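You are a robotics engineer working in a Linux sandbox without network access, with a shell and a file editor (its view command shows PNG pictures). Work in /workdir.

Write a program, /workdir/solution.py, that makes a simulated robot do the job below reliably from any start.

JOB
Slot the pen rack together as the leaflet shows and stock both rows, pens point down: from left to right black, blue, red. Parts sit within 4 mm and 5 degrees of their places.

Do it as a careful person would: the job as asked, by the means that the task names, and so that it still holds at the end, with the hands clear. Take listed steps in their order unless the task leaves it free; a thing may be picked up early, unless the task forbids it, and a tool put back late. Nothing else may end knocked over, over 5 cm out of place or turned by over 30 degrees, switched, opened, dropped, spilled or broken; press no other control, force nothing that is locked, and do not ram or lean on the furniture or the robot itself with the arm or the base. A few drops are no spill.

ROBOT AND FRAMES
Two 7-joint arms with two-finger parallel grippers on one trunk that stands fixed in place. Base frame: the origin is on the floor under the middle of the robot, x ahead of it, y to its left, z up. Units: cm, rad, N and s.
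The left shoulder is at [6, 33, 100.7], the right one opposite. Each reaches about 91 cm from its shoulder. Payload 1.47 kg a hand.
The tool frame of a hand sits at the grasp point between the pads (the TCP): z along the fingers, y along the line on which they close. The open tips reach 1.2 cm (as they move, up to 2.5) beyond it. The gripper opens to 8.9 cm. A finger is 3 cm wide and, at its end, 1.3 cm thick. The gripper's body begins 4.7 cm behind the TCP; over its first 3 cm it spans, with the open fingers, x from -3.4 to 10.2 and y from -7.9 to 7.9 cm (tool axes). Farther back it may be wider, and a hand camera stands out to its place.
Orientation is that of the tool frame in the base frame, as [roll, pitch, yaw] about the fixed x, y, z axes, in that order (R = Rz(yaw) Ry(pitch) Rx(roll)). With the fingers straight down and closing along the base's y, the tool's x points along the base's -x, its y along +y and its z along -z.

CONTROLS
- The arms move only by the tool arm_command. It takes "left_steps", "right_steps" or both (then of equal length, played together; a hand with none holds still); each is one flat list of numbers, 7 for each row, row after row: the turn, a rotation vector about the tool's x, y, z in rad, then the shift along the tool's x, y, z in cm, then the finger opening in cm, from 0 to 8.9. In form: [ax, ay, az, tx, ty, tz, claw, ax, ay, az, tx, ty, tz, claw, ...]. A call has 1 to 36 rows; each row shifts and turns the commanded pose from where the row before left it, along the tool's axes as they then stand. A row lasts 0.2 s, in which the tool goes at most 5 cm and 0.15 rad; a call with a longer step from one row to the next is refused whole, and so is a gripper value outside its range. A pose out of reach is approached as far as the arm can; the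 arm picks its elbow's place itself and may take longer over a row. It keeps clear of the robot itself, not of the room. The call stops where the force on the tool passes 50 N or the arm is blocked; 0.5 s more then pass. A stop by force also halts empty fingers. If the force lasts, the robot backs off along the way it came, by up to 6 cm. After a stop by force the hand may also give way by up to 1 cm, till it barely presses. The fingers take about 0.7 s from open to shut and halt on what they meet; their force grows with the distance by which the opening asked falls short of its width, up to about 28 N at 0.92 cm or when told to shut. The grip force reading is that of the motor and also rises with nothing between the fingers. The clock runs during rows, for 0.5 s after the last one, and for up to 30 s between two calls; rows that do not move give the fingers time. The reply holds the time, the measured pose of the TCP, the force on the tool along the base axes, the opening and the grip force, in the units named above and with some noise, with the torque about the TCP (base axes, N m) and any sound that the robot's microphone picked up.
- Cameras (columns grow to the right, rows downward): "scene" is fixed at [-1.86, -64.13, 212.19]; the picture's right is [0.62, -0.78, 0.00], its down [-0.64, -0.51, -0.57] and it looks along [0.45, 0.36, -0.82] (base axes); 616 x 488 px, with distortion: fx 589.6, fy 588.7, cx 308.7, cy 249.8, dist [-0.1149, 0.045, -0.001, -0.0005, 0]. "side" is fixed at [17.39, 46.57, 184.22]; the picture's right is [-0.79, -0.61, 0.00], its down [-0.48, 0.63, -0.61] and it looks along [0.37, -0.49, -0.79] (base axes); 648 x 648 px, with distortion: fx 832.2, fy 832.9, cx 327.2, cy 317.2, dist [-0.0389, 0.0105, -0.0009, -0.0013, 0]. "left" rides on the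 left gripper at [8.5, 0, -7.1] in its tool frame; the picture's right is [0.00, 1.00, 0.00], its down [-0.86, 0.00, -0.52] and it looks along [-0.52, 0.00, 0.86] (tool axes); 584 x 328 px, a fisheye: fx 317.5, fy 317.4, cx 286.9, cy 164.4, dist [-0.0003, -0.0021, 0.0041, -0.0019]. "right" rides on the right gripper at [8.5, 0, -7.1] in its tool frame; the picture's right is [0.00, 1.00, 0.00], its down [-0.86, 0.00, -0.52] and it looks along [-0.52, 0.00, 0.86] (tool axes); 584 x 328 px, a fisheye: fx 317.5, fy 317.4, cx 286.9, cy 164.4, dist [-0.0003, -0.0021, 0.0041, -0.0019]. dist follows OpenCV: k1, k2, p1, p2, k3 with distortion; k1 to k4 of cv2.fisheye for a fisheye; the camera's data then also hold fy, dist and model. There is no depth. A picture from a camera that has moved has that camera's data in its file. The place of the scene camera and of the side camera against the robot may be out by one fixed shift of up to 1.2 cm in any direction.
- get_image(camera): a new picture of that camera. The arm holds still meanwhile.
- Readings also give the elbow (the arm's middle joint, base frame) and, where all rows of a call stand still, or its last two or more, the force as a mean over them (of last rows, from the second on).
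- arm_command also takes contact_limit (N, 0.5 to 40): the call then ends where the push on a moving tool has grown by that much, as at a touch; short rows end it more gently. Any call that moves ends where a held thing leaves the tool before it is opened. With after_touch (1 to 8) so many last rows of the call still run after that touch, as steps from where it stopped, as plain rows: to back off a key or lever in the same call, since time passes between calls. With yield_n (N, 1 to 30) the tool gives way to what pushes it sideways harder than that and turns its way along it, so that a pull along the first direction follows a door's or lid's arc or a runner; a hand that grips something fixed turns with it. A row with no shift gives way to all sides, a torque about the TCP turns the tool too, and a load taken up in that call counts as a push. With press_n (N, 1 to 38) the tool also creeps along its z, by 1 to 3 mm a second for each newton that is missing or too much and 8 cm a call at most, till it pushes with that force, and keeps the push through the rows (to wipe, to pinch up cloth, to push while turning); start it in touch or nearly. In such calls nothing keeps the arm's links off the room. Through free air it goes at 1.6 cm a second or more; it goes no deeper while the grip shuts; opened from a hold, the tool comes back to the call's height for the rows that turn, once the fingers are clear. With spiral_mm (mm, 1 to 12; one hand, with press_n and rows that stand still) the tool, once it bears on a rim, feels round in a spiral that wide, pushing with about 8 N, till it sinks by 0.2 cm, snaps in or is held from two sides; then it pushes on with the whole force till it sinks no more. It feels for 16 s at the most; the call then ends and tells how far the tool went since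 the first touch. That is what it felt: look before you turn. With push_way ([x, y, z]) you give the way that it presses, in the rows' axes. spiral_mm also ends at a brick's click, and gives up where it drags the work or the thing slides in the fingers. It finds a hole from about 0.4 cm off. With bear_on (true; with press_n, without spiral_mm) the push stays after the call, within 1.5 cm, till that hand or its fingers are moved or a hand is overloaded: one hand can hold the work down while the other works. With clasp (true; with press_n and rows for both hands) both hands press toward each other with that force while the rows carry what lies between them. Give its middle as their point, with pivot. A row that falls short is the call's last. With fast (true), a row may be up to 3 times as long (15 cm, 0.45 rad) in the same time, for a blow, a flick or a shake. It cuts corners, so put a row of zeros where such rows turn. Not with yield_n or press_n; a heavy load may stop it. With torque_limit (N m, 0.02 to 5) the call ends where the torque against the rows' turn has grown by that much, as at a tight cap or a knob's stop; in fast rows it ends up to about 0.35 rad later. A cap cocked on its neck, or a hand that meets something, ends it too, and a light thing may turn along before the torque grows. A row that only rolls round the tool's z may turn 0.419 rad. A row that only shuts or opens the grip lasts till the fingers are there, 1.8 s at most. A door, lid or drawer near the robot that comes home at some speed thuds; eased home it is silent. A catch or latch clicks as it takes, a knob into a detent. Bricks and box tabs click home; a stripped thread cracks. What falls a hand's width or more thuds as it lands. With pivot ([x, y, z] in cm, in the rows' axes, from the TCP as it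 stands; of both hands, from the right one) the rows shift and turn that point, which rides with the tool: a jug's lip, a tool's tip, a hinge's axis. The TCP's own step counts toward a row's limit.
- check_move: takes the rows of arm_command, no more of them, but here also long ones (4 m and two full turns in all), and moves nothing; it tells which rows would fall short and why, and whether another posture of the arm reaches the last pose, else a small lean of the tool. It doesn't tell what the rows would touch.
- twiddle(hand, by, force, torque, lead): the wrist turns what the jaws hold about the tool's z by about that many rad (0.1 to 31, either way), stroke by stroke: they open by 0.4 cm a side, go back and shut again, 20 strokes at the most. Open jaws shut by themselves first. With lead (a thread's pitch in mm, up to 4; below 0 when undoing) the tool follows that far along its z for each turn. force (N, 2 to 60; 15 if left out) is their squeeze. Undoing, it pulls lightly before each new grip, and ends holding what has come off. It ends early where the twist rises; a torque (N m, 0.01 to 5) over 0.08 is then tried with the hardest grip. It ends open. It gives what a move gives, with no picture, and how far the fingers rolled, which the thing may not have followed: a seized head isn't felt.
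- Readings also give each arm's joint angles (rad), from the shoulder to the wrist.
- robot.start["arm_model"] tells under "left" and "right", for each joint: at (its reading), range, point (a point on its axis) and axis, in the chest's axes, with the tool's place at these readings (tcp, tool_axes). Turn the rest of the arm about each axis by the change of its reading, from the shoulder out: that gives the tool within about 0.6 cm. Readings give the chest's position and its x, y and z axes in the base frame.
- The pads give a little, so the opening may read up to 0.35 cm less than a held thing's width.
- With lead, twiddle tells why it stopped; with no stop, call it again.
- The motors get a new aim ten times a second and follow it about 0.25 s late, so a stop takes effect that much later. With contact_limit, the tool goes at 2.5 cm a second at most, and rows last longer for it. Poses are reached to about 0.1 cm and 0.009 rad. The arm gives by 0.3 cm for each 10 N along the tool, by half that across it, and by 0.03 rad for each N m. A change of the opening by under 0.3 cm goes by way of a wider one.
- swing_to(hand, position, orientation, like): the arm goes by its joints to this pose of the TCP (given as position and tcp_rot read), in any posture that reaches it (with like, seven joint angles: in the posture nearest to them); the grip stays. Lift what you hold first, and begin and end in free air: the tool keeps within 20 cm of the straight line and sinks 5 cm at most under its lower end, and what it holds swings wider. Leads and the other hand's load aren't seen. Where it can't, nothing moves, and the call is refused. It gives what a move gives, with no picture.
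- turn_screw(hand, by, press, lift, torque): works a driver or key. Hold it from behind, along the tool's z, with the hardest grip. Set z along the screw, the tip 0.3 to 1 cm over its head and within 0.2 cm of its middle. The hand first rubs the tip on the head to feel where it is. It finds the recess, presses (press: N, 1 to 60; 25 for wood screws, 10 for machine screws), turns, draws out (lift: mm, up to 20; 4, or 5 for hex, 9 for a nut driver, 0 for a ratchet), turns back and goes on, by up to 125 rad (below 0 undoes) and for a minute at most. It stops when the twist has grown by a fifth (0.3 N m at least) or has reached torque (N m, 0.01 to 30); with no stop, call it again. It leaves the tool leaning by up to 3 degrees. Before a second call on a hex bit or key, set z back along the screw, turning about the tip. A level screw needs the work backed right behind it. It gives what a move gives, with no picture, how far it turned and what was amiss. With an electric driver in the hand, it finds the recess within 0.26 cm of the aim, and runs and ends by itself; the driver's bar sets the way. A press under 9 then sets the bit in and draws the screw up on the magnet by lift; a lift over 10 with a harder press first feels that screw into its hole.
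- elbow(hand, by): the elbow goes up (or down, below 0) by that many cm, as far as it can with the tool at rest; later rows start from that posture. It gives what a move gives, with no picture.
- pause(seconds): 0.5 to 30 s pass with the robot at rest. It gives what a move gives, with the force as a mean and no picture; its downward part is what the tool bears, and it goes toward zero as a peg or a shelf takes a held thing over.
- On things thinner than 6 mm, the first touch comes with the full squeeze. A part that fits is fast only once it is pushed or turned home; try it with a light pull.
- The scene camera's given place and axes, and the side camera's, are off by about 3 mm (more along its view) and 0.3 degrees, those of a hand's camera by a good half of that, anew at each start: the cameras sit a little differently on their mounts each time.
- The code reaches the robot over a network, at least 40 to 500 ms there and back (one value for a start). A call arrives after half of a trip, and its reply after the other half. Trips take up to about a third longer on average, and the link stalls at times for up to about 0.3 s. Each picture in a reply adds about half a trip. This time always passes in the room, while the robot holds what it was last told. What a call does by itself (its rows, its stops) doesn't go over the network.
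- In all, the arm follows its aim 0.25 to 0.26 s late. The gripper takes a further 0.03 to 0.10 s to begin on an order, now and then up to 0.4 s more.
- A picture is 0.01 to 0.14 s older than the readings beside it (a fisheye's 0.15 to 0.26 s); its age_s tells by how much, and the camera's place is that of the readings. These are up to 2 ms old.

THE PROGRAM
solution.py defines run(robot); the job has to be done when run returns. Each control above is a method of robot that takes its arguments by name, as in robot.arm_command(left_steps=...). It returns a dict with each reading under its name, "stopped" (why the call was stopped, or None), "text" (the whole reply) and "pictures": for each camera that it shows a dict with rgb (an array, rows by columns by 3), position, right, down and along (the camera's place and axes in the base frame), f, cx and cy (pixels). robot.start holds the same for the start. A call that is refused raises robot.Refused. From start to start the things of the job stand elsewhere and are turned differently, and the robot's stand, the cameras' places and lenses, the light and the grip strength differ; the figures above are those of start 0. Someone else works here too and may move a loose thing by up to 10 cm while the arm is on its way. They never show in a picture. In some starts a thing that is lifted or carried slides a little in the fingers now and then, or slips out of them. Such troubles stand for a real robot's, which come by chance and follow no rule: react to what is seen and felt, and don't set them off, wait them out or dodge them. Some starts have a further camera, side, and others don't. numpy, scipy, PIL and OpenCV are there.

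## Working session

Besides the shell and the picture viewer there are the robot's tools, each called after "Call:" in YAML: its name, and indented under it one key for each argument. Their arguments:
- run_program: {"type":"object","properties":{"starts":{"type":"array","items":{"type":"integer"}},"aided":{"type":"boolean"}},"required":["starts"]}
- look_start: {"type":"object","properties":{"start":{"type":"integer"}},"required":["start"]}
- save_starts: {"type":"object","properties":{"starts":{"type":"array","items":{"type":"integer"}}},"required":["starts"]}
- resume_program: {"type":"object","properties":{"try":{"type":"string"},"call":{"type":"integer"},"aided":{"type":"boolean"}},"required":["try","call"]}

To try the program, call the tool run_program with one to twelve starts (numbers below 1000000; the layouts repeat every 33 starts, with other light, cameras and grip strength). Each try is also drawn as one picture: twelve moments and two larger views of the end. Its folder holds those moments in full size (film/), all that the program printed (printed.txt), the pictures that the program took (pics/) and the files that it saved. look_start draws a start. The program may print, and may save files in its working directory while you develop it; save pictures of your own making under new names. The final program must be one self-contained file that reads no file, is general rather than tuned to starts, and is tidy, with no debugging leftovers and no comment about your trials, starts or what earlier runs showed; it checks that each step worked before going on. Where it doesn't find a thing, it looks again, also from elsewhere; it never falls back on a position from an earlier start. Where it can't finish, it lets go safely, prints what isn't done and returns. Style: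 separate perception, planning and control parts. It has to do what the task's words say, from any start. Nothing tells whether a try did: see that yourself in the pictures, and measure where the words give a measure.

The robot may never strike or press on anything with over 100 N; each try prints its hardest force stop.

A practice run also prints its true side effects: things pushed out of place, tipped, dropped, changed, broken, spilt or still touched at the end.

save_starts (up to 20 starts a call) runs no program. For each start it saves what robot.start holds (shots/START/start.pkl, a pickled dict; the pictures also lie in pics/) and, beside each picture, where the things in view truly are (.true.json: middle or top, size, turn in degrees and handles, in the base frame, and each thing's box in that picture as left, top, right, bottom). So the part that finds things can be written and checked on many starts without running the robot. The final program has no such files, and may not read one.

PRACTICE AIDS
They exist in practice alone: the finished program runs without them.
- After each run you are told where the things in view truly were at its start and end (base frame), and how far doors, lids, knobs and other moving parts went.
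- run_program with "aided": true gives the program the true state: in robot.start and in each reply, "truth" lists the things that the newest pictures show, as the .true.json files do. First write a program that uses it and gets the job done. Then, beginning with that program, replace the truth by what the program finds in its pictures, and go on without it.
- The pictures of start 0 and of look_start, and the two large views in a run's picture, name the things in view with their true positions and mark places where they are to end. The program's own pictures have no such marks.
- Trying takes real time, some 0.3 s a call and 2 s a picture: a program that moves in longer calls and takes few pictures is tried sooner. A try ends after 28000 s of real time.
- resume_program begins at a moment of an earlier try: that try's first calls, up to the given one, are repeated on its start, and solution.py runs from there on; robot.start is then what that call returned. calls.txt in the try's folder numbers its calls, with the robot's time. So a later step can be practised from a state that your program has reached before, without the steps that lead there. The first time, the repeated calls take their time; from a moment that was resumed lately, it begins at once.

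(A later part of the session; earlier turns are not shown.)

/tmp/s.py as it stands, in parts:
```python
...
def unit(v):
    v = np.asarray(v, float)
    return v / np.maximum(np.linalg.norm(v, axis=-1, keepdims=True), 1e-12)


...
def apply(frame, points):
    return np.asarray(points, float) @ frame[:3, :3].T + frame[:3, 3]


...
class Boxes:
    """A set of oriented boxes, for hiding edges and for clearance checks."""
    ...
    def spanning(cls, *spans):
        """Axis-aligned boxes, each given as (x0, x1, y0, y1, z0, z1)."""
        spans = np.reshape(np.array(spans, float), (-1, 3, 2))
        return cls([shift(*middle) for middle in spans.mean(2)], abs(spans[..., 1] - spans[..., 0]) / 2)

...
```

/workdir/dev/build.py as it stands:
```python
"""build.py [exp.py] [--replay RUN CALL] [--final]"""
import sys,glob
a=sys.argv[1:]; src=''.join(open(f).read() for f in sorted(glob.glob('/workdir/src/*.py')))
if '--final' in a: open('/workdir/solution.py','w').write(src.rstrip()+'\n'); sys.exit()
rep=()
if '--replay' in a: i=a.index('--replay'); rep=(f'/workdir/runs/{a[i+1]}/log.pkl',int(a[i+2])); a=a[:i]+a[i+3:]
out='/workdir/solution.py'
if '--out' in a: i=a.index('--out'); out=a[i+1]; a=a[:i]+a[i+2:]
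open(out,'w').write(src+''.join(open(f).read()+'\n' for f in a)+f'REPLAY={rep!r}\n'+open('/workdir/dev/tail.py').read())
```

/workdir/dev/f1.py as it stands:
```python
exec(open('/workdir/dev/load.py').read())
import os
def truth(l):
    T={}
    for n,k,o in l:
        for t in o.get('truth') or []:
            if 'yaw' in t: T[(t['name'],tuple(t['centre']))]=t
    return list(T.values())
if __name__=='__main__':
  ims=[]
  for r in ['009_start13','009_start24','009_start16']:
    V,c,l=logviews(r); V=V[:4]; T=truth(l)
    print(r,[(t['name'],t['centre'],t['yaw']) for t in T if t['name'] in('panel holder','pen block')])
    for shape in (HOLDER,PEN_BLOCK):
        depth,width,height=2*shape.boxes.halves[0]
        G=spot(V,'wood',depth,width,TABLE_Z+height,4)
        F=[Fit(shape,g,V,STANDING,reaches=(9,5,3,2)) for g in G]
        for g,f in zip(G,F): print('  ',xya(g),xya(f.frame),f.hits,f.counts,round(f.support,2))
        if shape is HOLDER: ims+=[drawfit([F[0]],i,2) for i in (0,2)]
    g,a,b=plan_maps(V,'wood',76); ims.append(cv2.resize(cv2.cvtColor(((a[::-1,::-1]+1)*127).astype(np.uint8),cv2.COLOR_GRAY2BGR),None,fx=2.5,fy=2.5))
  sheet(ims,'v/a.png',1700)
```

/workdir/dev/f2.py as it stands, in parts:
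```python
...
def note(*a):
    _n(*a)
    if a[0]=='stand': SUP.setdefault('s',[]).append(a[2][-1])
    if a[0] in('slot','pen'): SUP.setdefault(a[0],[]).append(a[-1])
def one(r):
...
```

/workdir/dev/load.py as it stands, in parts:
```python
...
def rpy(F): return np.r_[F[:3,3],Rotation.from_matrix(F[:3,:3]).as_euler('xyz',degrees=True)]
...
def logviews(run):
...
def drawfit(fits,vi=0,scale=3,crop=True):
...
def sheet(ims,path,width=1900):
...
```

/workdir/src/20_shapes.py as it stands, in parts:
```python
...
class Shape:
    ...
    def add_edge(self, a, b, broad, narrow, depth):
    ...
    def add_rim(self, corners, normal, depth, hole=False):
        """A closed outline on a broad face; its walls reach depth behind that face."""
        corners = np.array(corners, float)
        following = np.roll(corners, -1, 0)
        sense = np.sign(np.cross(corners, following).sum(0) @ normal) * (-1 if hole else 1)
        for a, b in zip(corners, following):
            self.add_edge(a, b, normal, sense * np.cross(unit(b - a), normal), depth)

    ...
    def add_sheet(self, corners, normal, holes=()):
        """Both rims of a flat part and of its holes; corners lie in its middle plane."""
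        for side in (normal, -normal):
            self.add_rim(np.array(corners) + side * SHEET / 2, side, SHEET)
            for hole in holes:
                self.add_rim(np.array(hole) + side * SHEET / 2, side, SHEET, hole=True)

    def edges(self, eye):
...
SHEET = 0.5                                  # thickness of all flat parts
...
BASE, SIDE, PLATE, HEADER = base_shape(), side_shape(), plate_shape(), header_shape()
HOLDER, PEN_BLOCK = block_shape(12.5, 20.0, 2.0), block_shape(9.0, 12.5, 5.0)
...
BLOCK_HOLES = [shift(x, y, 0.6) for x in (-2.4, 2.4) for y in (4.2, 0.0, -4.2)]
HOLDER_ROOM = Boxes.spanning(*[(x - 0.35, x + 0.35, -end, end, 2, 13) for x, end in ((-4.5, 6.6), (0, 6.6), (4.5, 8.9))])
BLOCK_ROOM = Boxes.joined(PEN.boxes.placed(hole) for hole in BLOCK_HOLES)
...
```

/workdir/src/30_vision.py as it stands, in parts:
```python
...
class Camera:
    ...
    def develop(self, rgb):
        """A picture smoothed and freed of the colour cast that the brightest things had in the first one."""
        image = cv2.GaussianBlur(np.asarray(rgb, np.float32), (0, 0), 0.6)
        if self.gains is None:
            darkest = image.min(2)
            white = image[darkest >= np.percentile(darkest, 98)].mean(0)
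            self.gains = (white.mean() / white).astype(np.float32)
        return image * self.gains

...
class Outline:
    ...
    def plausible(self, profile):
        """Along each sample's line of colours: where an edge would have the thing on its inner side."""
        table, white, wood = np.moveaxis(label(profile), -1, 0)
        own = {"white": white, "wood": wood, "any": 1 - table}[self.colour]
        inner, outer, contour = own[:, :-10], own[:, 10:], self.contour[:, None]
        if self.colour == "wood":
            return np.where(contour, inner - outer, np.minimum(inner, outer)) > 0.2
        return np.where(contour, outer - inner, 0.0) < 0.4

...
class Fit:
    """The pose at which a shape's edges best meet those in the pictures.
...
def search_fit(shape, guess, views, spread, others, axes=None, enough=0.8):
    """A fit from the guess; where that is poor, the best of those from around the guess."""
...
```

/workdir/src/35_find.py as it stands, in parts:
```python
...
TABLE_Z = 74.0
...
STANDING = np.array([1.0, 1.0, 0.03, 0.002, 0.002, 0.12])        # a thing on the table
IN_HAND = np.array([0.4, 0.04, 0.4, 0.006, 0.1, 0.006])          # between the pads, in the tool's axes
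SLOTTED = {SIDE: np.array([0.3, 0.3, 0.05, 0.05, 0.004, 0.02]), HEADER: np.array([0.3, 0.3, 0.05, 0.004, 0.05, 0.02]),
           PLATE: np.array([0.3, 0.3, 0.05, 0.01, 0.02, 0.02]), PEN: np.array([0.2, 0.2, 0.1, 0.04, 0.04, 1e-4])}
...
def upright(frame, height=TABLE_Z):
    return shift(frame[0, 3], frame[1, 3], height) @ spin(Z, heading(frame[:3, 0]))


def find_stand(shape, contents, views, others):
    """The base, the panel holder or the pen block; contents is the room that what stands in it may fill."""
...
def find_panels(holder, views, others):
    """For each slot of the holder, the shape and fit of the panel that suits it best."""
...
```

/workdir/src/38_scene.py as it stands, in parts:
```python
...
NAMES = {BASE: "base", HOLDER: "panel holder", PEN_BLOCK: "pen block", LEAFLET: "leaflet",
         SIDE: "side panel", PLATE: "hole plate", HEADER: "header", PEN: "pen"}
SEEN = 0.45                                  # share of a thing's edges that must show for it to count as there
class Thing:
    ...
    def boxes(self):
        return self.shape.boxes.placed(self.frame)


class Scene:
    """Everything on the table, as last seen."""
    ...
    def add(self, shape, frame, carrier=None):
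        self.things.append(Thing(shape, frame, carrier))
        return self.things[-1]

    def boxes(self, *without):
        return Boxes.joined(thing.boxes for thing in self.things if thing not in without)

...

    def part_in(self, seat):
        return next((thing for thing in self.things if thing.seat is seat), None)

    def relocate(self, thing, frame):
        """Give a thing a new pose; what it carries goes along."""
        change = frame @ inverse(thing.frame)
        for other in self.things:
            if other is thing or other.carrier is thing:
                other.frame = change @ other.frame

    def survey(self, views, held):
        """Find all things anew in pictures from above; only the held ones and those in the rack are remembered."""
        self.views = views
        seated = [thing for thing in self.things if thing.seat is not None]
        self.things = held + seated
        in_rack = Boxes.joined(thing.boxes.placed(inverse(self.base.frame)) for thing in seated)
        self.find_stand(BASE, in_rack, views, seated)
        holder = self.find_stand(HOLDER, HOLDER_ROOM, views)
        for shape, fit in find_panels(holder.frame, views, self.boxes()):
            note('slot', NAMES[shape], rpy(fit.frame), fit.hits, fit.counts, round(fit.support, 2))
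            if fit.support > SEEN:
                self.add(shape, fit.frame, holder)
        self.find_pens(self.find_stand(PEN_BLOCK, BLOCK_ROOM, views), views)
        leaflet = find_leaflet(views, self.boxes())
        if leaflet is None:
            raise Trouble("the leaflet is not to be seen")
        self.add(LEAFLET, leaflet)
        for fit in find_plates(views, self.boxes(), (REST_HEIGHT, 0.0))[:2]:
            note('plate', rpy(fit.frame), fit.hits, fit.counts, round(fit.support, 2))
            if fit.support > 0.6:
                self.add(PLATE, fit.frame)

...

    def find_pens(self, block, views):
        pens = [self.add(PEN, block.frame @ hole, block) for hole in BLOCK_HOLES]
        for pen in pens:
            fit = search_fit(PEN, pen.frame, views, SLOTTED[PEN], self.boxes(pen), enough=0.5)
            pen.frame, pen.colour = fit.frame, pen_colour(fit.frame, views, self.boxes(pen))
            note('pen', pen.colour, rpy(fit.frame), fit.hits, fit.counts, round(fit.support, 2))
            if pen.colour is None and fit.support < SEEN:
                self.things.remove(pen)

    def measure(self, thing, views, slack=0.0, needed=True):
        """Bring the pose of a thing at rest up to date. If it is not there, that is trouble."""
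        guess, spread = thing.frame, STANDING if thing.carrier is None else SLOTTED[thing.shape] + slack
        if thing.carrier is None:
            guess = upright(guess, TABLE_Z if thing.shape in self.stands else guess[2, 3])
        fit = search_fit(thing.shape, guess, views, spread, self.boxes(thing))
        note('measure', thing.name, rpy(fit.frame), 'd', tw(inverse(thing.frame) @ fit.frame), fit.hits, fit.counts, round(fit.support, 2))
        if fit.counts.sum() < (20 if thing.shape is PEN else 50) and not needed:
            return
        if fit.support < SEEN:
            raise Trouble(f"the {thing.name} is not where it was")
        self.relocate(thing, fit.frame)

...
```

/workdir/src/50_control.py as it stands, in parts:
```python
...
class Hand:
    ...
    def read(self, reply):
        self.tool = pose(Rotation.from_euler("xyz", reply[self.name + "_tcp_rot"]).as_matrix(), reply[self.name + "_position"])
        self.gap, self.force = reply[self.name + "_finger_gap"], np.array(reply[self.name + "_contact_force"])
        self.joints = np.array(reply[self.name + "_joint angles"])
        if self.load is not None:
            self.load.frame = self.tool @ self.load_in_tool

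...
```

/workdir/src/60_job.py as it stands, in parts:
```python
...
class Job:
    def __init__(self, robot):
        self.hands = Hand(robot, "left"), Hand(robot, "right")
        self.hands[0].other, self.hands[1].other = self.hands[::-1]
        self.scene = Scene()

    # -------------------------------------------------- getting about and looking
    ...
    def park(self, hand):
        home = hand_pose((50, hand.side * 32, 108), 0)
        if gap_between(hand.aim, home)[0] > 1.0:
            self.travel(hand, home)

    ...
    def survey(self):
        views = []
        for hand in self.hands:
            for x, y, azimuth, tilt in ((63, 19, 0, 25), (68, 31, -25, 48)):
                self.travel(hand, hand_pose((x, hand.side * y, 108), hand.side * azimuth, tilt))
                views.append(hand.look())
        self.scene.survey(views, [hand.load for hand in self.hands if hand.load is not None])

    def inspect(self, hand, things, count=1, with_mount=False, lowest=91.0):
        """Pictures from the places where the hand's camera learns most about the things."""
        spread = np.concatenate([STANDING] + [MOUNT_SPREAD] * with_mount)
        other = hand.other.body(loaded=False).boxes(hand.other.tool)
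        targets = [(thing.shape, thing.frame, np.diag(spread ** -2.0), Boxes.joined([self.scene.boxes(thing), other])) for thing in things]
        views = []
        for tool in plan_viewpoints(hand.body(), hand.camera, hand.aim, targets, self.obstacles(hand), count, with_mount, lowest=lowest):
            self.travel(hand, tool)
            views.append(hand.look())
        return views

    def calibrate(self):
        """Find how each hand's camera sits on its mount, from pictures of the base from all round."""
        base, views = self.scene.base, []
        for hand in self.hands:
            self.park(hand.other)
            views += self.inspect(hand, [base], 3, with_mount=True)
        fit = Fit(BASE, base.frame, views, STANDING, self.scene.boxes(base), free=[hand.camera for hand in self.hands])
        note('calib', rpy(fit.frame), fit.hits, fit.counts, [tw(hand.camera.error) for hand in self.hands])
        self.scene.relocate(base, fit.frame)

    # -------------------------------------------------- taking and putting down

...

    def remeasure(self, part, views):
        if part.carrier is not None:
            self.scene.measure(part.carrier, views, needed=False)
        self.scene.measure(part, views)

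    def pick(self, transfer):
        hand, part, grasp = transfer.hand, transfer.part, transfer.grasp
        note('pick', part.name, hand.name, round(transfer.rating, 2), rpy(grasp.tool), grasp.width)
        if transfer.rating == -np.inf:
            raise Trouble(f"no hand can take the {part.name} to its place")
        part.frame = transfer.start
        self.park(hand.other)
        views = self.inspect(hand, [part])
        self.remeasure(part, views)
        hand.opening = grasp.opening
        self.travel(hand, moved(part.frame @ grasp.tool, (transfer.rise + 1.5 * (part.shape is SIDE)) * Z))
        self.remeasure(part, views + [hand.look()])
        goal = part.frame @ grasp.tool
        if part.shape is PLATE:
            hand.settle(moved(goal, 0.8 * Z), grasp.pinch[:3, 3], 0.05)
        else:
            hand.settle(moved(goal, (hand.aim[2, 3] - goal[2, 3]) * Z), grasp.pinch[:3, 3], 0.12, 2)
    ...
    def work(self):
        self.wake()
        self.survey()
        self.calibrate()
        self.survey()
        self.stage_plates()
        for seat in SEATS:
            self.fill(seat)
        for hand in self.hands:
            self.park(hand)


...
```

View /workdir/v/a.png

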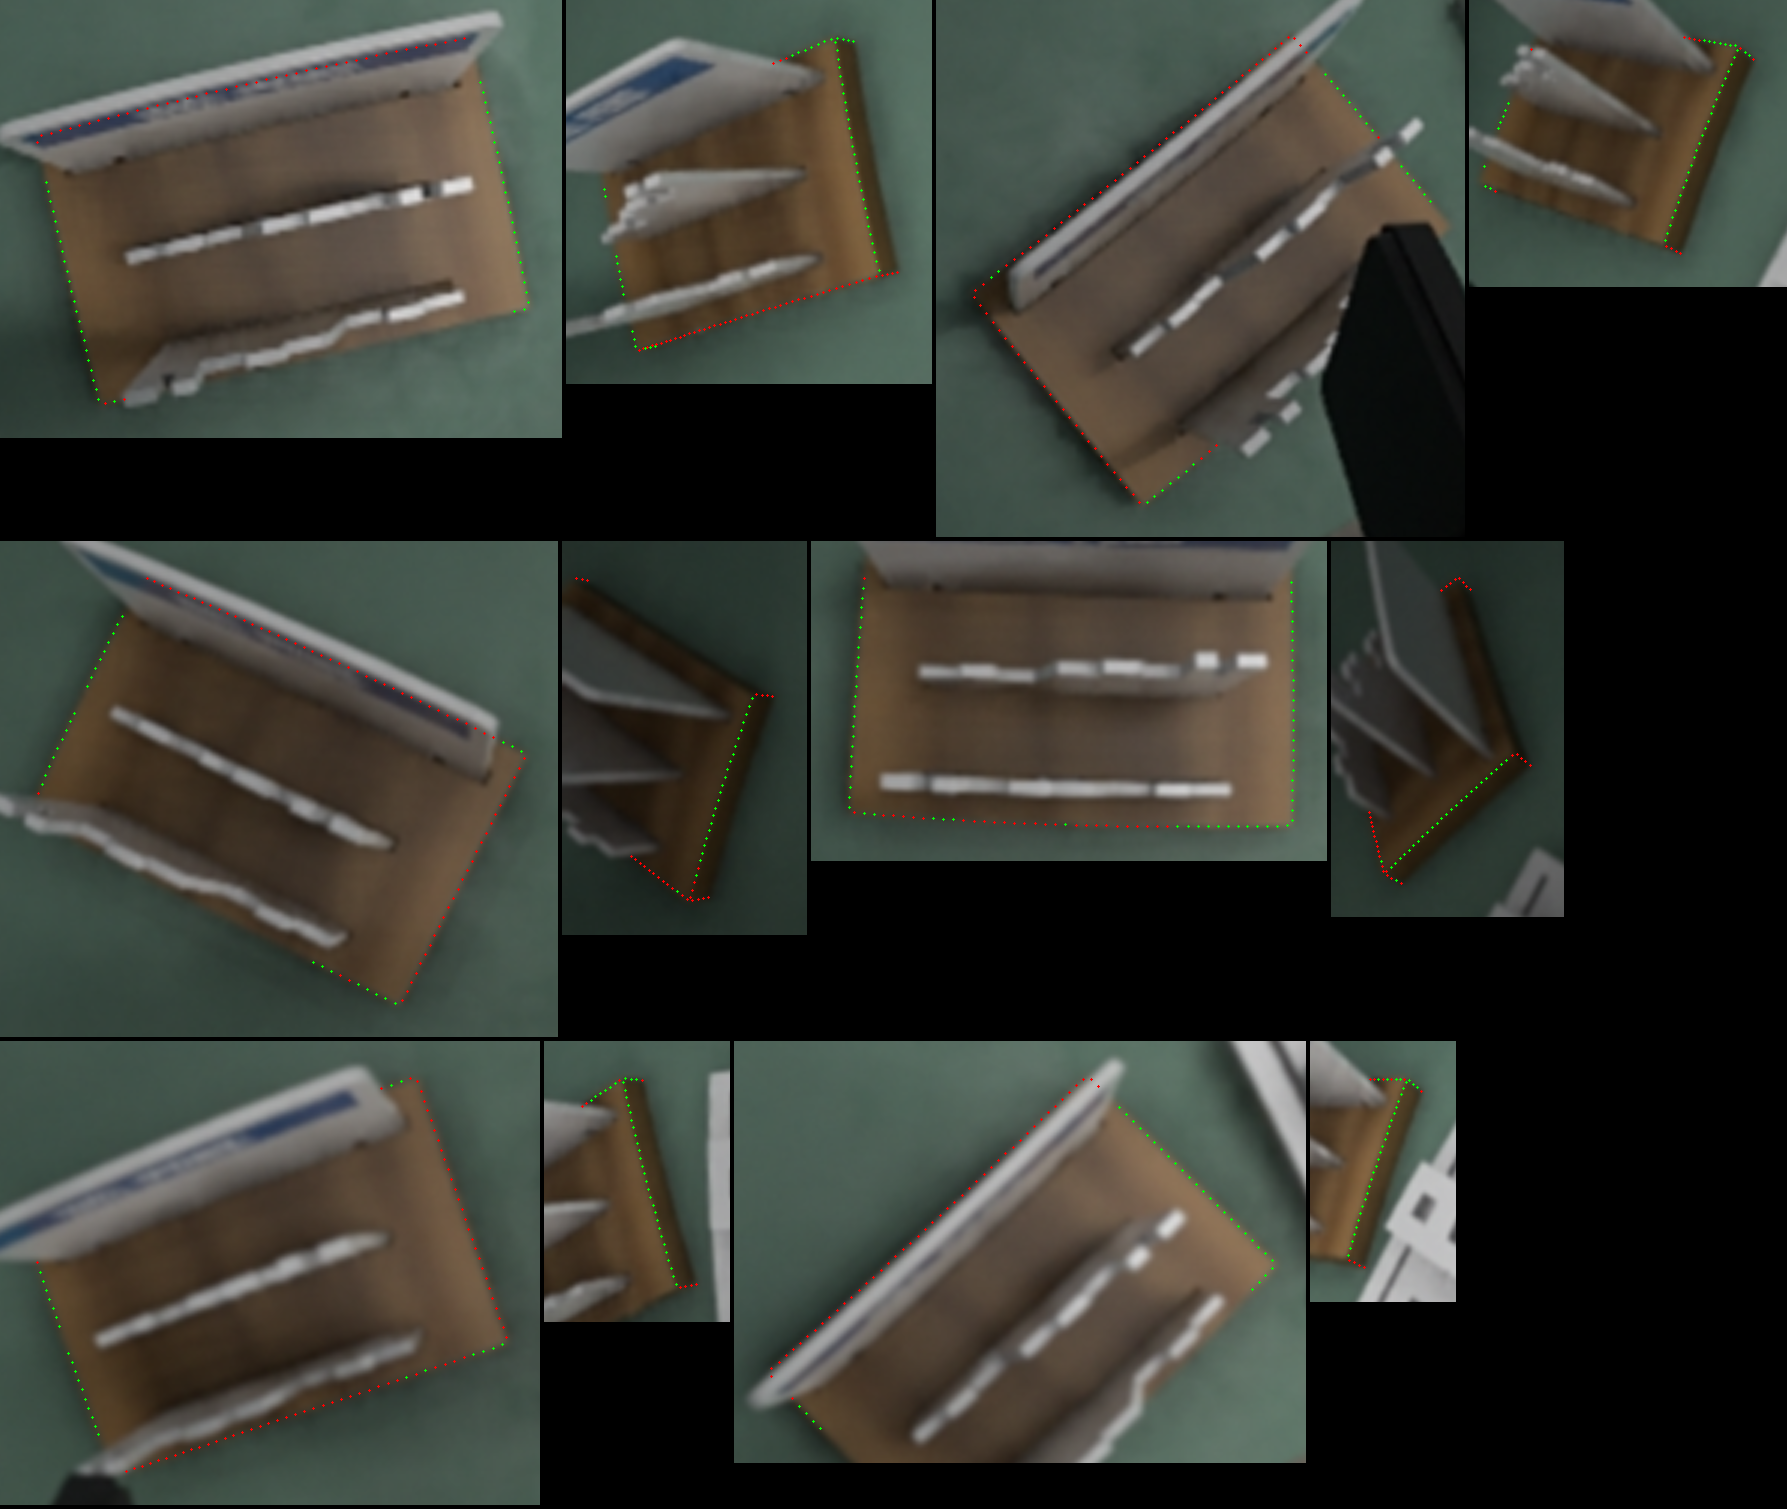

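```bash
cd /workdir && python3 - <<'E'
p='src/30_vision.py'; s=open(p).read()
s=s.replace('''"""A picture smoothed and freed of the colour cast that the brightest things had in the first one."""''','''"""A picture smoothed, and scaled so that the brightest things in the camera's first one are white."""''')
s=s.replace('''            white = image[darkest >= np.percentile(darkest, 98)].mean(0)
            self.gains = (white.mean() / white).astype(np.float32)
''','''            self.gains = 200 / image[darkest >= np.percentile(darkest, 98)].mean(0)
''')
s=s.replace("np.where(contour, inner - outer, np.minimum(inner, outer)) > 0.2","np.where(contour, inner - outer, inner - white[:, 10:]) > 0.2")
open(p,'w').write(s)
p='src/20_shapes.py'; s=open(p).read()
s=s.replace("(x - 0.35, x + 0.35, -end, end, 2, 13)","(x - 0.4, x + 0.4 + lean, -end, end, 2, 13)").replace("for x, end in ((-4.5, 6.6), (0, 6.6), (4.5, 8.9))])","for x, end, lean in ((-4.5, 6.6, 0), (0, 6.6, 0), (4.5, 8.9, 0.7))])")
s=s.replace("HOLDER_ROOM = Boxes.spanning(*[(x - 0.4, x + 0.4 + lean, -end, end, 2, 13) for","HOLDER_ROOM = Boxes.spanning(*[(x - 0.4, x + 0.4 + lean, -end, end, 2, 13)\n                               for")
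open(p,'w').write(s)
p='src/35_find.py'; s=open(p).read()
s=s.replace("IN_HAND =","UNMOVED = np.array([0.15, 0.15, 0.03, 0.002, 0.002, 0.015])      # the same, if nobody has touched it\nIN_HAND =")
open(p,'w').write(s)
p='src/38_scene.py'; s=open(p).read()
s=s.replace('''        guess, spread = thing.frame, STANDING if thing.carrier is None else SLOTTED[thing.shape] + slack
        if thing.carrier is None:
            guess = upright(guess, TABLE_Z if thing.shape in self.stands else guess[2, 3])
        fit = search_fit(thing.shape, guess, views, spread, self.boxes(thing))
''','''        others = self.boxes(thing)
        if thing.carrier is None:
            guess = upright(thing.frame, TABLE_Z if thing.shape in self.stands else thing.frame[2, 3])
            fit = Fit(thing.shape, guess, views, UNMOVED, others)
            if fit.support < 0.7:
                wider = search_fit(thing.shape, guess, views, STANDING, others)
                fit = wider if wider.evidence > fit.evidence + 12 else fit
        else:
            fit = search_fit(thing.shape, thing.frame, views, SLOTTED[thing.shape] + slack, others)
''')
open(p,'w').write(s)
p='src/60_job.py'; s=open(p).read()
s=s.replace('''    def remeasure(self, part, views):
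        if part.carrier is not None:
            self.scene.measure(part.carrier, views, needed=False)
        self.scene.measure(part, views)

''','').replace("self.remeasure(","self.scene.measure(")
open(p,'w').write(s)
E
OMP_NUM_THREADS=1 python3 dev/f2.py
```

```text
009_start0 cpu 17 bas 12 hol 11 pan 10 pan 26 hea 9 blo 10 red 9 bla 13 blu 28 blu 28 red 11 bla 6 pla 9 pla 11 | [96 87 83] [91 72 93] [55 52 76 66 66 70]
009_start10 cpu 17 bas 7 hol 6 pan 3 pan 43 hea 10 blo 7 red 21 bla 21 blu 15 blu 14 red 23 bla 29 pla 8 pla 10 | [93 88 82] [95 87 77] [64 55 78 74 55 81]
009_start11 cpu 18 bas 8 hol 4 pan 7 pan 70 hea 10 blo 11 red 15 bla 11 blu 26 blu 23 bla 27 bla 19 pla 17 pla 21 | [96 77 82] [84 62 96] [74 52 79 74 62 76]
009_start13 cpu 18 bas 6 hol 8 pan 11 pan 17 hea 2 blo 7 red 23 bla 17 blu 14 blu 12 red 26 pen 19 pla 12 pla 9 | [92 68 86] [84 78 97] [67 48 69 69 51 67]
009_start16 cpu 18 bas 16 hol 11 pan 28 pan 7 hea 12 blo 16 red 12 bla 31 blu 32 blu 19 red 11 bla 22 pla 14 pla 16 | [93 90 80] [81 85 86] [64 68 70 71 66 70]
009_start2 cpu 18 bas 22 hol 18 pan 42 pan 19 hea 14 blo 14 red 26 bla 29 blu 31 blu 46 red 12 bla 30 pla 18 pla 11 | [93 92 82] [86 88 80] [67 55 68 75 56 67]
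009_start20 cpu 18 bas 24 hol 9 pan 19 pan 17 hea 26 blo 12 red 24 bla 26 blu 42 blu 24 red 31 bla 34 pla 19 pla 16 | [94 85 88] [73 74 94] [63 40 76 74 50 68]
009_start24 cpu 18 bas 10 hol 17 pan 17 pan 26 hea 22 blo 10 red 27 bla 15 blu 6 blu 14 red 22 bla 25 pla 17 pla 16 | [93 70 72] [91 68 81] [68 51 72 72 50 69]
009_start29 cpu 17 bas 5 hol 9 pan 8 pan 6 hea 16 blo 5 red 28 bla 12 blu 8 blu 14 red 18 bla 22 pla 15 pla 14 | [94 71 84] [89 80 84] [71 60 70 77 62 71]
009_start31 cpu 18 bas 2 hol 5 pan 8 pan 17 hea 9 blo 12 red 16 bla 14 blu 17 blu 14 red 15 bla 4 pla 12 pla 10 | [91 83 80] [89 86 93] [59 65 80 61 56 66]
009_start4 cpu 17 bas 26 hol 14 pan 16 pan 27 hea 16 blo 23 red 28 bla 24 blu 34 blu 33 red 31 bla 40 pla 31 pla 28 | [94 74 89] [93 93 86] [72 64 59 73 55 70]
009_start6 cpu 17 bas 16 hol 18 pan 24 pan 30 hea 22 blo 12 red 14 bla 30 blu 17 blu 21 red 23 bla 18 pla 21 pla 23 | [94 81 90] [85 82 94] [67 62 68 76 51 59]
012_start1 cpu 17 bas 4 hol 10 pan 10 pan 18 hea 9 blo 7 red 13 bla 11 blu 8 blu 14 red 40 bla 21 pla 9 pla 5 | [91 89 61] [73 73 96] [63 61 68 70 50 65]
012_start13 cpu 17 bas 7 hol 5 pan 6 pan 16 hea 9 blo 7 red 23 bla 25 blu 15 blu 13 red 14 pen 22 pla 13 pla 16 | [92 63 85] [86 74 94] [67 53 69 70 50 65]
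012_start2 cpu 17 bas 28 hol 23 pan 66 pan 19 hea 20 blo 27 red 25 bla 37 blu 34 blu 42 red 19 bla 34 pla 24 pla 14 | [92 92 85] [76 85 81] [60 52 62 75 67 65]
```

```bash
cd /workdir && cat > dev/g2.py <<'E'
__name__='x'
exec(open('/workdir/dev/f1.py').read())
ims=[]
for r,k in [('012_start2',0),('009_start11',1),('009_start10',1)]:
    V,c,l=logviews(r); V=V[:4]; T=truth(l)
    print(sorted([(t['centre'],t['yaw'],t['tilt']) for t in T if t['name']=='side panel'])[k])
    S=Scene(); S.find_stand(BASE,Boxes(),V); h=S.find_stand(HOLDER,HOLDER_ROOM,V)
    sh,f=find_panels(h.frame,V,S.boxes())[k]; print(rpy(f.frame),apply(f.frame,(0,0,6.2)),f.hits,f.counts)
    ims+=[drawfit([f],i,4) for i in range(4)]
sheet(ims,'v/a.png',1900)
E
python3 dev/g2.py
```

```text
([65.6, 23.8, 80.8], -2.0, 0)
[ 64.97  24.37  74.66  -2.93   0.01 -89.54] [65.28 24.37 80.85] [42 60 95 44] [ 52 122  95  45]
([67.2, 19.3, 80.8], -167.0, 0)
[ 67.13  18.57  74.59  -1.52   0.01 -78.35] [67.29 18.6  80.78] [48 55 73 47] [ 52  87 130  84]
([69.8, 30.2, 80.8], -171.0, 0)
[ 69.84  29.78  74.59  -0.32   0.03 -81.73] [69.87 29.78 80.79] [52 20 46 42] [58 21 51 49]
```

View /workdir/v/a.png

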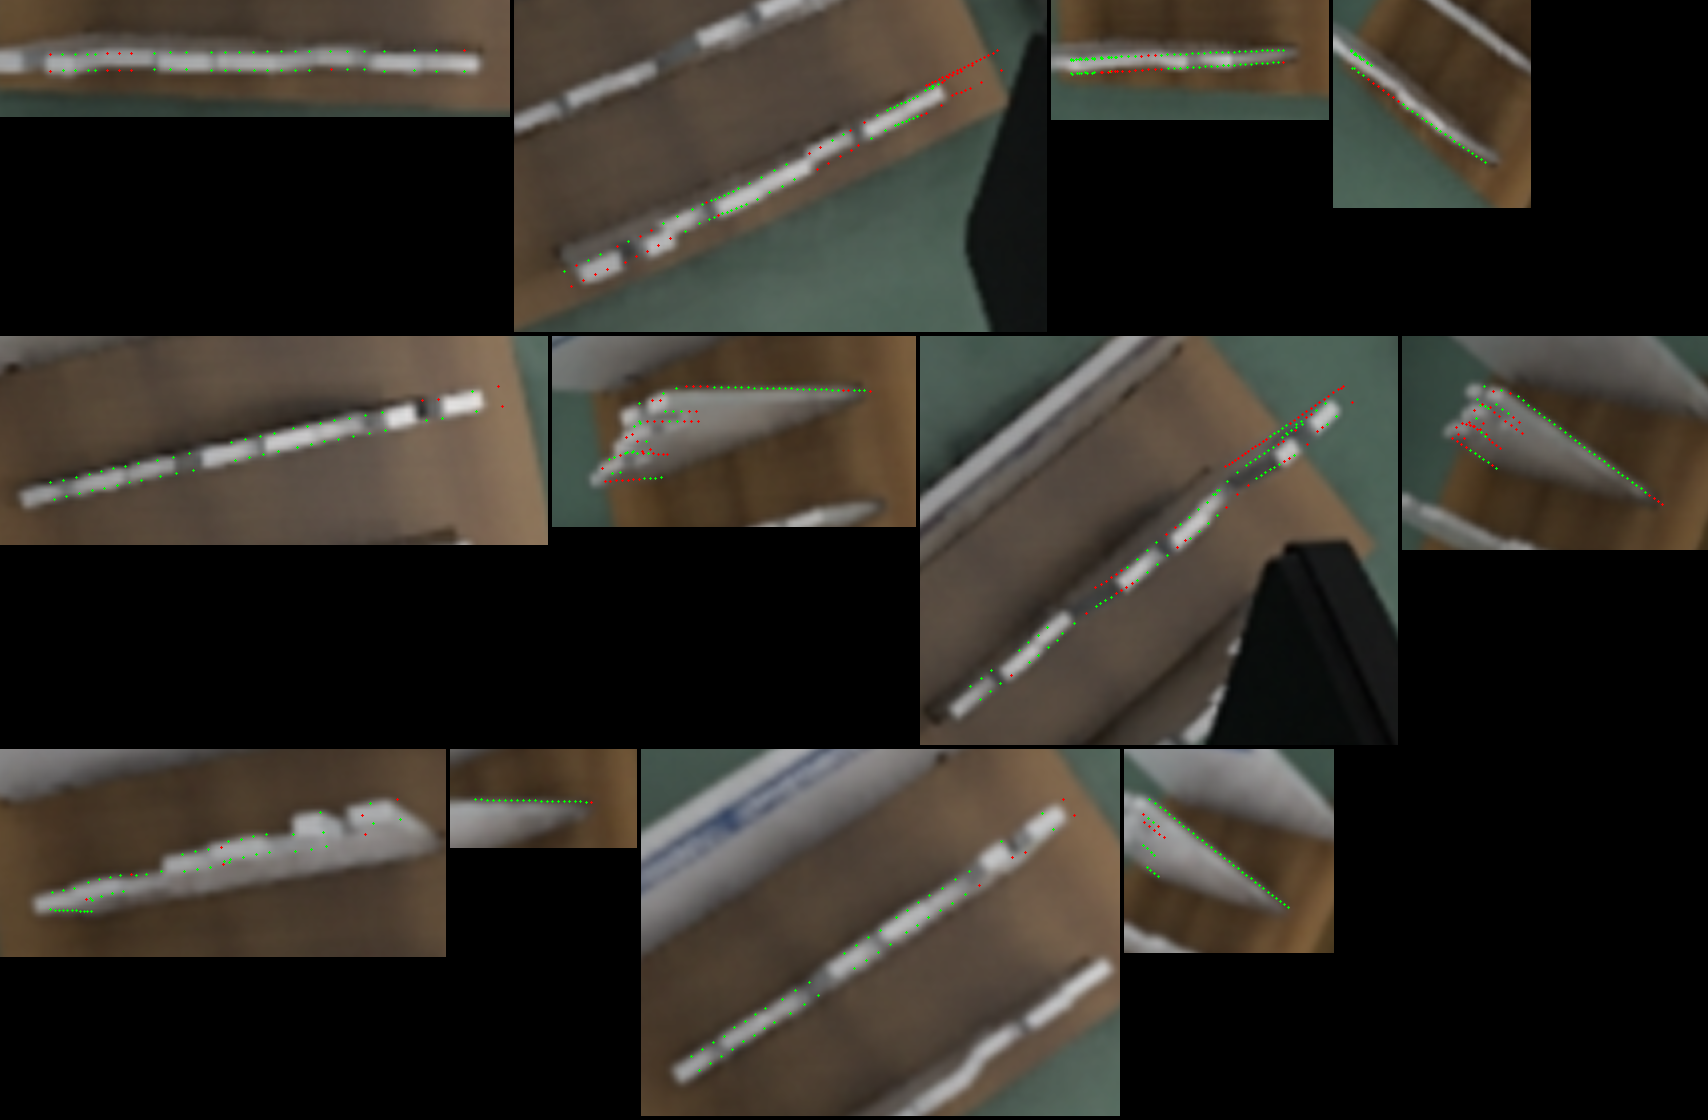

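```bash
cd /workdir && python3 - <<'E'
p='src/20_shapes.py'; s=open(p).read()
s=s.replace('''        """Both rims of a flat part and of its holes; corners lie in its middle plane."""
        for side in (normal, -normal):
            self.add_rim(np.array(corners) + side * SHEET / 2, side, SHEET)
            for hole in holes:
                self.add_rim(np.array(hole) + side * SHEET / 2, side, SHEET, hole=True)
''','''        """Both rims of a flat part and of its holes, and its sharp corners; these are given in its middle plane."""
        corners = np.array(corners, float)
        for side in (normal, -normal):
            self.add_rim(corners + side * SHEET / 2, side, SHEET)
            for hole in holes:
                self.add_rim(np.array(hole) + side * SHEET / 2, side, SHEET, hole=True)
        legs = np.roll(corners, -1, 0) - corners
        axis = normal * np.sign(np.cross(corners, legs).sum(0) @ normal)
        for corner, before, after in zip(corners, np.roll(legs, 1, 0), legs):
            if np.cross(unit(before), unit(after)) @ axis > 0.9:
                self.add_edge(corner - normal * SHEET / 2, corner + normal * SHEET / 2, np.cross(unit(before), axis),
                              np.cross(unit(after), axis), np.linalg.norm(after))
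''')
open(p,'w').write(s)
p='src/35_find.py'; s=open(p).read()
s=s.replace("SLOTTED = {SIDE: np.array([0.3, 0.3, 0.05, 0.05, 0.004, 0.02]), HEADER: np.array([0.3, 0.3, 0.05, 0.004, 0.05, 0.02]),","SLOTTED = {SIDE: np.array([0.15, 0.15, 0.05, 0.05, 0.004, 0.015]), HEADER: np.array([0.15, 0.2, 0.05, 0.004, 0.05, 0.015]),")
open(p,'w').write(s)
p='src/38_scene.py'; s=open(p).read()
s=s.replace('''        holder = self.find_stand(HOLDER, HOLDER_ROOM, views)
        for shape, fit in find_panels(holder.frame, views, self.boxes()):
            note('slot', NAMES[shape], rpy(fit.frame), fit.hits, fit.counts, round(fit.support, 2))
            if fit.support > SEEN:
                self.add(shape, fit.frame, holder)
        self.find_pens(self.find_stand(PEN_BLOCK, BLOCK_ROOM, views), views)
''','''        for shape, room in ((HOLDER, HOLDER_ROOM), (PEN_BLOCK, BLOCK_ROOM)):
            self.take_stock(self.find_stand(shape, room, views), views)
''')
s=s.replace('''    def find_pens(self, block, views):
''','''    def take_stock(self, stand, views):
        """Find anew what stands in the panel holder or in the pen block."""
        self.things = [thing for thing in self.things if thing.carrier is not stand]
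        (self.find_panels if stand.shape is HOLDER else self.find_pens)(stand, views)

    def find_panels(self, holder, views):
        for shape, fit in find_panels(holder.frame, views, self.boxes()):
            note('slot', NAMES[shape], rpy(fit.frame), fit.hits, fit.counts, round(fit.support, 2))
            if fit.support > SEEN:
                self.add(shape, fit.frame, holder)

    def find_pens(self, block, views):
''')
s=s.replace('''    def part_in(self, seat):''','''    def carried_by(self, stand):
        return [thing for thing in self.things if thing.carrier is stand]

    def part_in(self, seat):''')
open(p,'w').write(s)
p='src/60_job.py'; s=open(p).read()
s=s.replace('''        self.scene.survey(views, [hand.load for hand in self.hands if hand.load is not None])
''','''        self.scene.survey(views, [hand.load for hand in self.hands if hand.load is not None])
        if not self.calibrated:
            self.calibrate()
        for stand in (self.scene.stands[HOLDER], self.scene.stands[PEN_BLOCK]):
            parts, hand = self.scene.carried_by(stand), self.nearest_hand(stand)
            if parts:
                self.park(hand.other)
                closer = views + self.inspect(hand, parts, 2)
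                self.scene.measure(stand, closer)
                self.scene.take_stock(stand, closer)

    def nearest_hand(self, thing):
        return min(self.hands, key=lambda hand: np.linalg.norm(thing.frame[:3, 3] - hand.shoulder))
''')
s=s.replace("        self.scene = Scene()\n","        self.scene, self.calibrated = Scene(), False\n")
s=s.replace("        self.scene.relocate(base, fit.frame)\n","        self.scene.relocate(base, fit.frame)\n        self.calibrated = True\n")
s=s.replace('''        self.survey()
        self.calibrate()
        self.survey()
''','''        self.survey()
''')
open(p,'w').write(s)
E
OMP_NUM_THREADS=1 python3 dev/f2.py; python3 dev/build.py
```

```text
009_start0 cpu 18 bas 12 hol 11 pan 11 pan 20 hea 9 blo 10 red 9 bla 13 blu 28 blu 28 red 11 bla 6 pla 9 pla 11 | [96 87 83] [89 75 92] [55 52 76 66 66 70]
009_start10 cpu 18 bas 7 hol 6 pan 7 pan 9 hea 10 blo 7 red 21 bla 21 blu 15 blu 14 red 23 bla 29 pla 8 pla 10 | [93 88 82] [91 86 77] [64 55 78 74 55 81]
009_start11 cpu 18 bas 8 hol 4 pan 7 pan 7 hea 10 blo 11 red 15 bla 11 blu 26 blu 23 bla 27 bla 19 pla 17 pla 21 | [96 77 82] [85 66 97] [74 52 79 74 62 76]
009_start13 cpu 18 bas 6 hol 8 pan 11 pan 14 hea 2 blo 7 red 23 bla 17 blu 14 blu 12 red 26 pen 19 pla 12 pla 9 | [92 68 86] [82 78 96] [67 48 69 69 51 67]
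009_start16 cpu 18 bas 16 hol 11 pan 11 pan 18 hea 12 blo 16 red 12 bla 31 blu 32 blu 19 red 11 bla 22 pla 14 pla 16 | [93 90 80] [83 83 86] [64 68 70 71 66 70]
009_start2 cpu 17 bas 22 hol 18 pan 27 pan 16 hea 14 blo 14 red 26 bla 29 blu 31 blu 46 red 12 bla 30 pla 18 pla 11 | [93 92 82] [82 87 80] [67 55 68 75 56 67]
009_start20 cpu 17 bas 24 hol 9 pan 20 pan 16 hea 17 blo 12 red 24 bla 26 blu 42 blu 24 red 31 bla 34 pla 19 pla 15 | [94 85 88] [71 75 95] [63 40 76 74 50 68]
009_start24 cpu 17 bas 10 hol 17 pan 22 pan 23 hea 22 blo 10 red 27 bla 15 blu 6 blu 14 red 22 bla 25 pla 17 pla 16 | [93 70 72] [89 68 82] [68 51 72 72 50 69]
009_start29 cpu 18 bas 5 hol 9 pan 6 pan 11 hea 16 blo 5 red 28 bla 12 blu 8 blu 14 red 18 bla 22 pla 15 pla 14 | [94 71 84] [85 78 84] [71 60 70 77 62 71]
009_start31 cpu 18 bas 2 hol 5 pan 8 pan 14 hea 9 blo 12 red 16 bla 14 blu 17 blu 14 red 15 bla 4 pla 12 pla 10 | [91 83 80] [85 85 92] [59 65 80 61 56 66]
009_start4 cpu 17 bas 26 hol 14 pan 16 pan 24 hea 16 blo 23 red 28 bla 24 blu 34 blu 33 red 31 bla 40 pla 31 pla 28 | [94 74 89] [87 90 86] [72 64 59 73 55 70]
009_start6 cpu 17 bas 16 hol 18 pan 23 pan 20 hea 22 blo 12 red 14 bla 30 blu 17 blu 21 red 23 bla 18 pla 21 pla 23 | [94 81 90] [80 83 93] [67 62 68 76 51 59]
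012_start1 cpu 18 bas 4 hol 10 pan 10 pan 15 hea 5 blo 7 red 13 bla 11 blu 8 blu 14 red 40 bla 21 pla 9 pla 5 | [91 89 61] [73 74 95] [63 61 68 70 50 65]
012_start13 cpu 18 bas 7 hol 5 pan 7 pan 9 hea 8 blo 7 red 23 bla 25 blu 15 blu 13 red 14 pen 22 pla 16 pla 13 | [92 63 85] [85 75 94] [67 53 69 70 50 65]
012_start2 cpu 18 bas 28 hol 23 pan 28 pan 19 hea 20 blo 27 red 25 bla 37 blu 34 blu 42 red 19 bla 34 pla 24 pla 14 | [92 92 85] [84 88 82] [60 52 62 75 67 65]
```

Call:
run_program:
  starts: [13,1,2]
  aided: true

```text
start 13: the program ran to its end; ended at 157 s after 72 calls; force stops 0; side effects: none; picture: runs/013_start13/film.png
truly, at the start (base frame, cm): side panel middle [56.5, 24.1, 80.8], turned -14.0 degrees; hole plate middle [76.0, -7.0, 75.4], turned -88.0 degrees; side panel middle [60.9, 23.0, 80.8], turned 166.0 degrees; hole plate middle [82.2, -6.7, 75.4], turned -88.0 degrees; header panel middle [65.6, 21.8, 80.8], turned -104.0 degrees; click pen middle [60.6, -17.1, 81.7], turned -88.0 degrees; click pen middle [60.8, -21.2, 81.7], turned -18.0 degrees; click pen middle [60.9, -25.3, 81.7], turned 52.0 degrees; click pen middle [65.3, -16.7, 81.7], turned 122.0 degrees; click pen middle [65.4, -21.1, 81.7], turned -168.0 degrees; click pen middle [65.6, -25.4, 81.7], turned -98.0 degrees; arm sleeve pack middle [33.0, 65.0, 97.6]; arm sleeve pack middle [17.0, 65.0, 98.1], turned -1.0 degrees; date bag middle [31.0, 65.6, 65.4], turned 3.0 degrees; pen block middle [63.1, -21.1, 76.5], turned -88.0 degrees; pen rack base middle [61.0, -3.0, 76.7], turned -90.0 degrees
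truly, at the end (base frame, cm): side panel middle [60.9, 3.6, 80.8], turned -90.0 degrees; hole plate middle [76.0, -7.0, 75.4], turned -88.0 degrees; side panel middle [60.9, 23.0, 80.8], turned 166.0 degrees; hole plate middle [82.2, -6.7, 75.4], turned -88.0 degrees; header panel middle [65.6, 21.8, 80.8], turned -104.0 degrees; click pen middle [60.6, -17.1, 81.7], turned -88.0 degrees; click pen middle [60.8, -21.2, 81.7], turned -18.0 degrees; click pen middle [60.9, -25.3, 81.7], turned 52.0 degrees; click pen middle [65.3, -16.7, 81.7], turned 122.0 degrees; click pen middle [65.4, -21.1, 81.7], turned -168.0 degrees; click pen middle [65.6, -25.4, 81.7], turned -98.0 degrees; pen rack base middle [61.0, -3.0, 76.7], turned -90.0 degrees; panel holder middle [60.9, 23.0, 75.0], turned -104.0 degrees; plate rest middle [79.1, -6.9, 74.6], turned -88.0 degrees; pen block middle [63.1, -21.1, 76.5], turned -88.0 degrees; leaflet middle [96.5, -8.2, 87.3], turned -90.0 degrees
 self.fill(seat)
    ~~~~~~~~~^^^^^^
  File "solution.py", line 1468, in fill
    self.pick(transfer)
    ~~~~~~~~~^^^^^^^^^^
  File "solution.py", line 1357, in pick
    raise Trouble(f"no hand can take the {part.name} to its place")
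<run_path>.Trouble: no hand can take the side panel to its place

start 1: the program ran to its end; ended at 278 s after 125 calls; force stops 0; side effects: rack cheek is still touched; picture: runs/013_start1/film.png
truly, at the start (base frame, cm): side panel middle [57.1, 26.6, 80.8], turned 0.0 degrees; hole plate middle [72.9, -3.1, 75.4], turned -94.0 degrees; side panel middle [61.6, 26.6, 80.8], turned -180.0 degrees; hole plate middle [79.1, -3.5, 75.4], turned -94.0 degrees; header panel middle [66.5, 26.6, 80.8], turned -90.0 degrees; click pen middle [57.8, -13.7, 81.7], turned -115.0 degrees; click pen middle [56.2, -17.5, 81.7], turned -45.0 degrees; click pen middle [54.5, -21.1, 81.7], turned 25.0 degrees; click pen middle [62.2, -15.5, 81.7], turned 95.0 degrees; click pen middle [60.3, -19.4, 81.7], turned 165.0 degrees; click pen middle [58.6, -23.3, 81.7], turned -125.0 degrees; panel holder middle [61.6, 26.6, 75.0], turned -90.0 degrees; pen rack base middle [61.0, 2.0, 76.7], turned -90.0 degrees
truly, at the end (base frame, cm): side panel middle [61.0, 8.6, 80.8], turned -90.0 degrees; hole plate middle [72.9, -3.1, 75.4], turned -94.0 degrees; side panel middle [61.3, -4.5, 82.2], turned -90.0 degrees; hole plate middle [79.1, -3.5, 75.4], turned -94.0 degrees; header panel middle [66.8, 26.6, 80.8], turned -90.0 degrees; click pen middle [57.8, -13.7, 81.7], turned -115.0 degrees; click pen middle [56.2, -17.5, 81.7], turned -45.0 degrees; click pen middle [54.5, -21.1, 81.7], turned 25.0 degrees; click pen middle [62.2, -15.5, 81.7], turned 95.0 degrees; click pen middle [60.3, -19.4, 81.7], turned 165.0 degrees; click pen middle [58.6, -23.3, 81.7], turned -125.0 degrees; pen rack base middle [61.0, 2.0, 76.7], turned -90.0 degrees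; pen block middle [58.3, -18.4, 76.5], turned -115.0 degrees; plate rest middle [76.0, -3.3, 74.6], turned -94.0 degrees; leaflet middle [95.8, -6.4, 87.3], turned -86.0 degrees; panel holder middle [61.6, 26.6, 75.0], turned -90.0 degrees
ution.py", line 1471, in fill
    self.insert(hand, seat, inverse(home) @ transfer.goal)
    ~~~~~~~~~~~^^^^^^^^^^^^^^^^^^^^^^^^^^^^^^^^^^^^^^^^^^^
  File "solution.py", line 1459, in insert
    raise Trouble(f"the {seat.name} does not go in")
<run_path>.Trouble: the right side panel does not go in

start 2: the program ran to its end; ended at 191 s after 83 calls; force stops 0; side effects: rack cheek is still touched; picture: runs/013_start2/film.png
truly, at the start (base frame, cm): side panel middle [65.6, 23.8, 80.8], turned -2.0 degrees; hole plate middle [74.5, -0.9, 75.4], turned -96.0 degrees; side panel middle [70.1, 23.6, 80.8], turned 178.0 degrees; hole plate middle [80.6, -1.5, 75.4], turned -96.0 degrees; header panel middle [74.9, 23.4, 80.8], turned -92.0 degrees; click pen middle [58.0, -19.0, 81.7], turned -118.0 degrees; click pen middle [56.2, -22.7, 81.7], turned -48.0 degrees; click pen middle [54.2, -26.3, 81.7], turned 22.0 degrees; click pen middle [62.3, -21.1, 81.7], turned 92.0 degrees; click pen middle [60.2, -24.9, 81.7], turned 162.0 degrees; click pen middle [58.3, -28.7, 81.7], turned -128.0 degrees; panel holder middle [70.1, 23.6, 75.0], turned -92.0 degrees; pen rack base middle [61.0, 2.0, 76.7], turned -90.0 degrees
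truly, at the end (base frame, cm): side panel middle [60.9, 8.6, 80.8], turned -90.0 degrees; hole plate middle [74.5, -0.9, 75.4], turned -96.0 degrees; side panel middle [61.0, -4.6, 83.2], turned -89.0 degrees; hole plate middle [80.6, -1.5, 75.4], turned -96.0 degrees; header panel middle [75.2, 23.4, 80.8], turned -93.0 degrees; click pen middle [58.0, -19.0, 81.7], turned -118.0 degrees; click pen middle [56.2, -22.7, 81.7], turned -48.0 degrees; click pen middle [54.2, -26.3, 81.7], turned 22.0 degrees; click pen middle [62.3, -21.1, 81.7], turned 92.0 degrees; click pen middle [60.2, -24.9, 81.7], turned 162.0 degrees; click pen middle [58.3, -28.7, 81.7], turned -128.0 degrees; pen rack base middle [60.9, 2.0, 76.7], turned -90.0 degrees; plate rest middle [77.6, -1.2, 74.6], turned -96.0 degrees; pen block middle [58.2, -23.8, 76.5], turned -118.0 degrees; panel holder middle [70.0, 23.6, 75.0], turned -93.0 degrees; leaflet middle [95.5, -12.0, 87.3], turned -89.0 degrees
ne 1288, in travel
    hand.go(*route, step=4.5 if hand.load is None else 2.5)
    ~~~~~~~^^^^^^^^^^^^^^^^^^^^^^^^^^^^^^^^^^^^^^^^^^^^^^^^
  File "solution.py", line 1229, in go
    raise Trouble(f"the {self.name} arm fell short of its goal")
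<run_path>.Trouble: the right arm fell short of its goal
```

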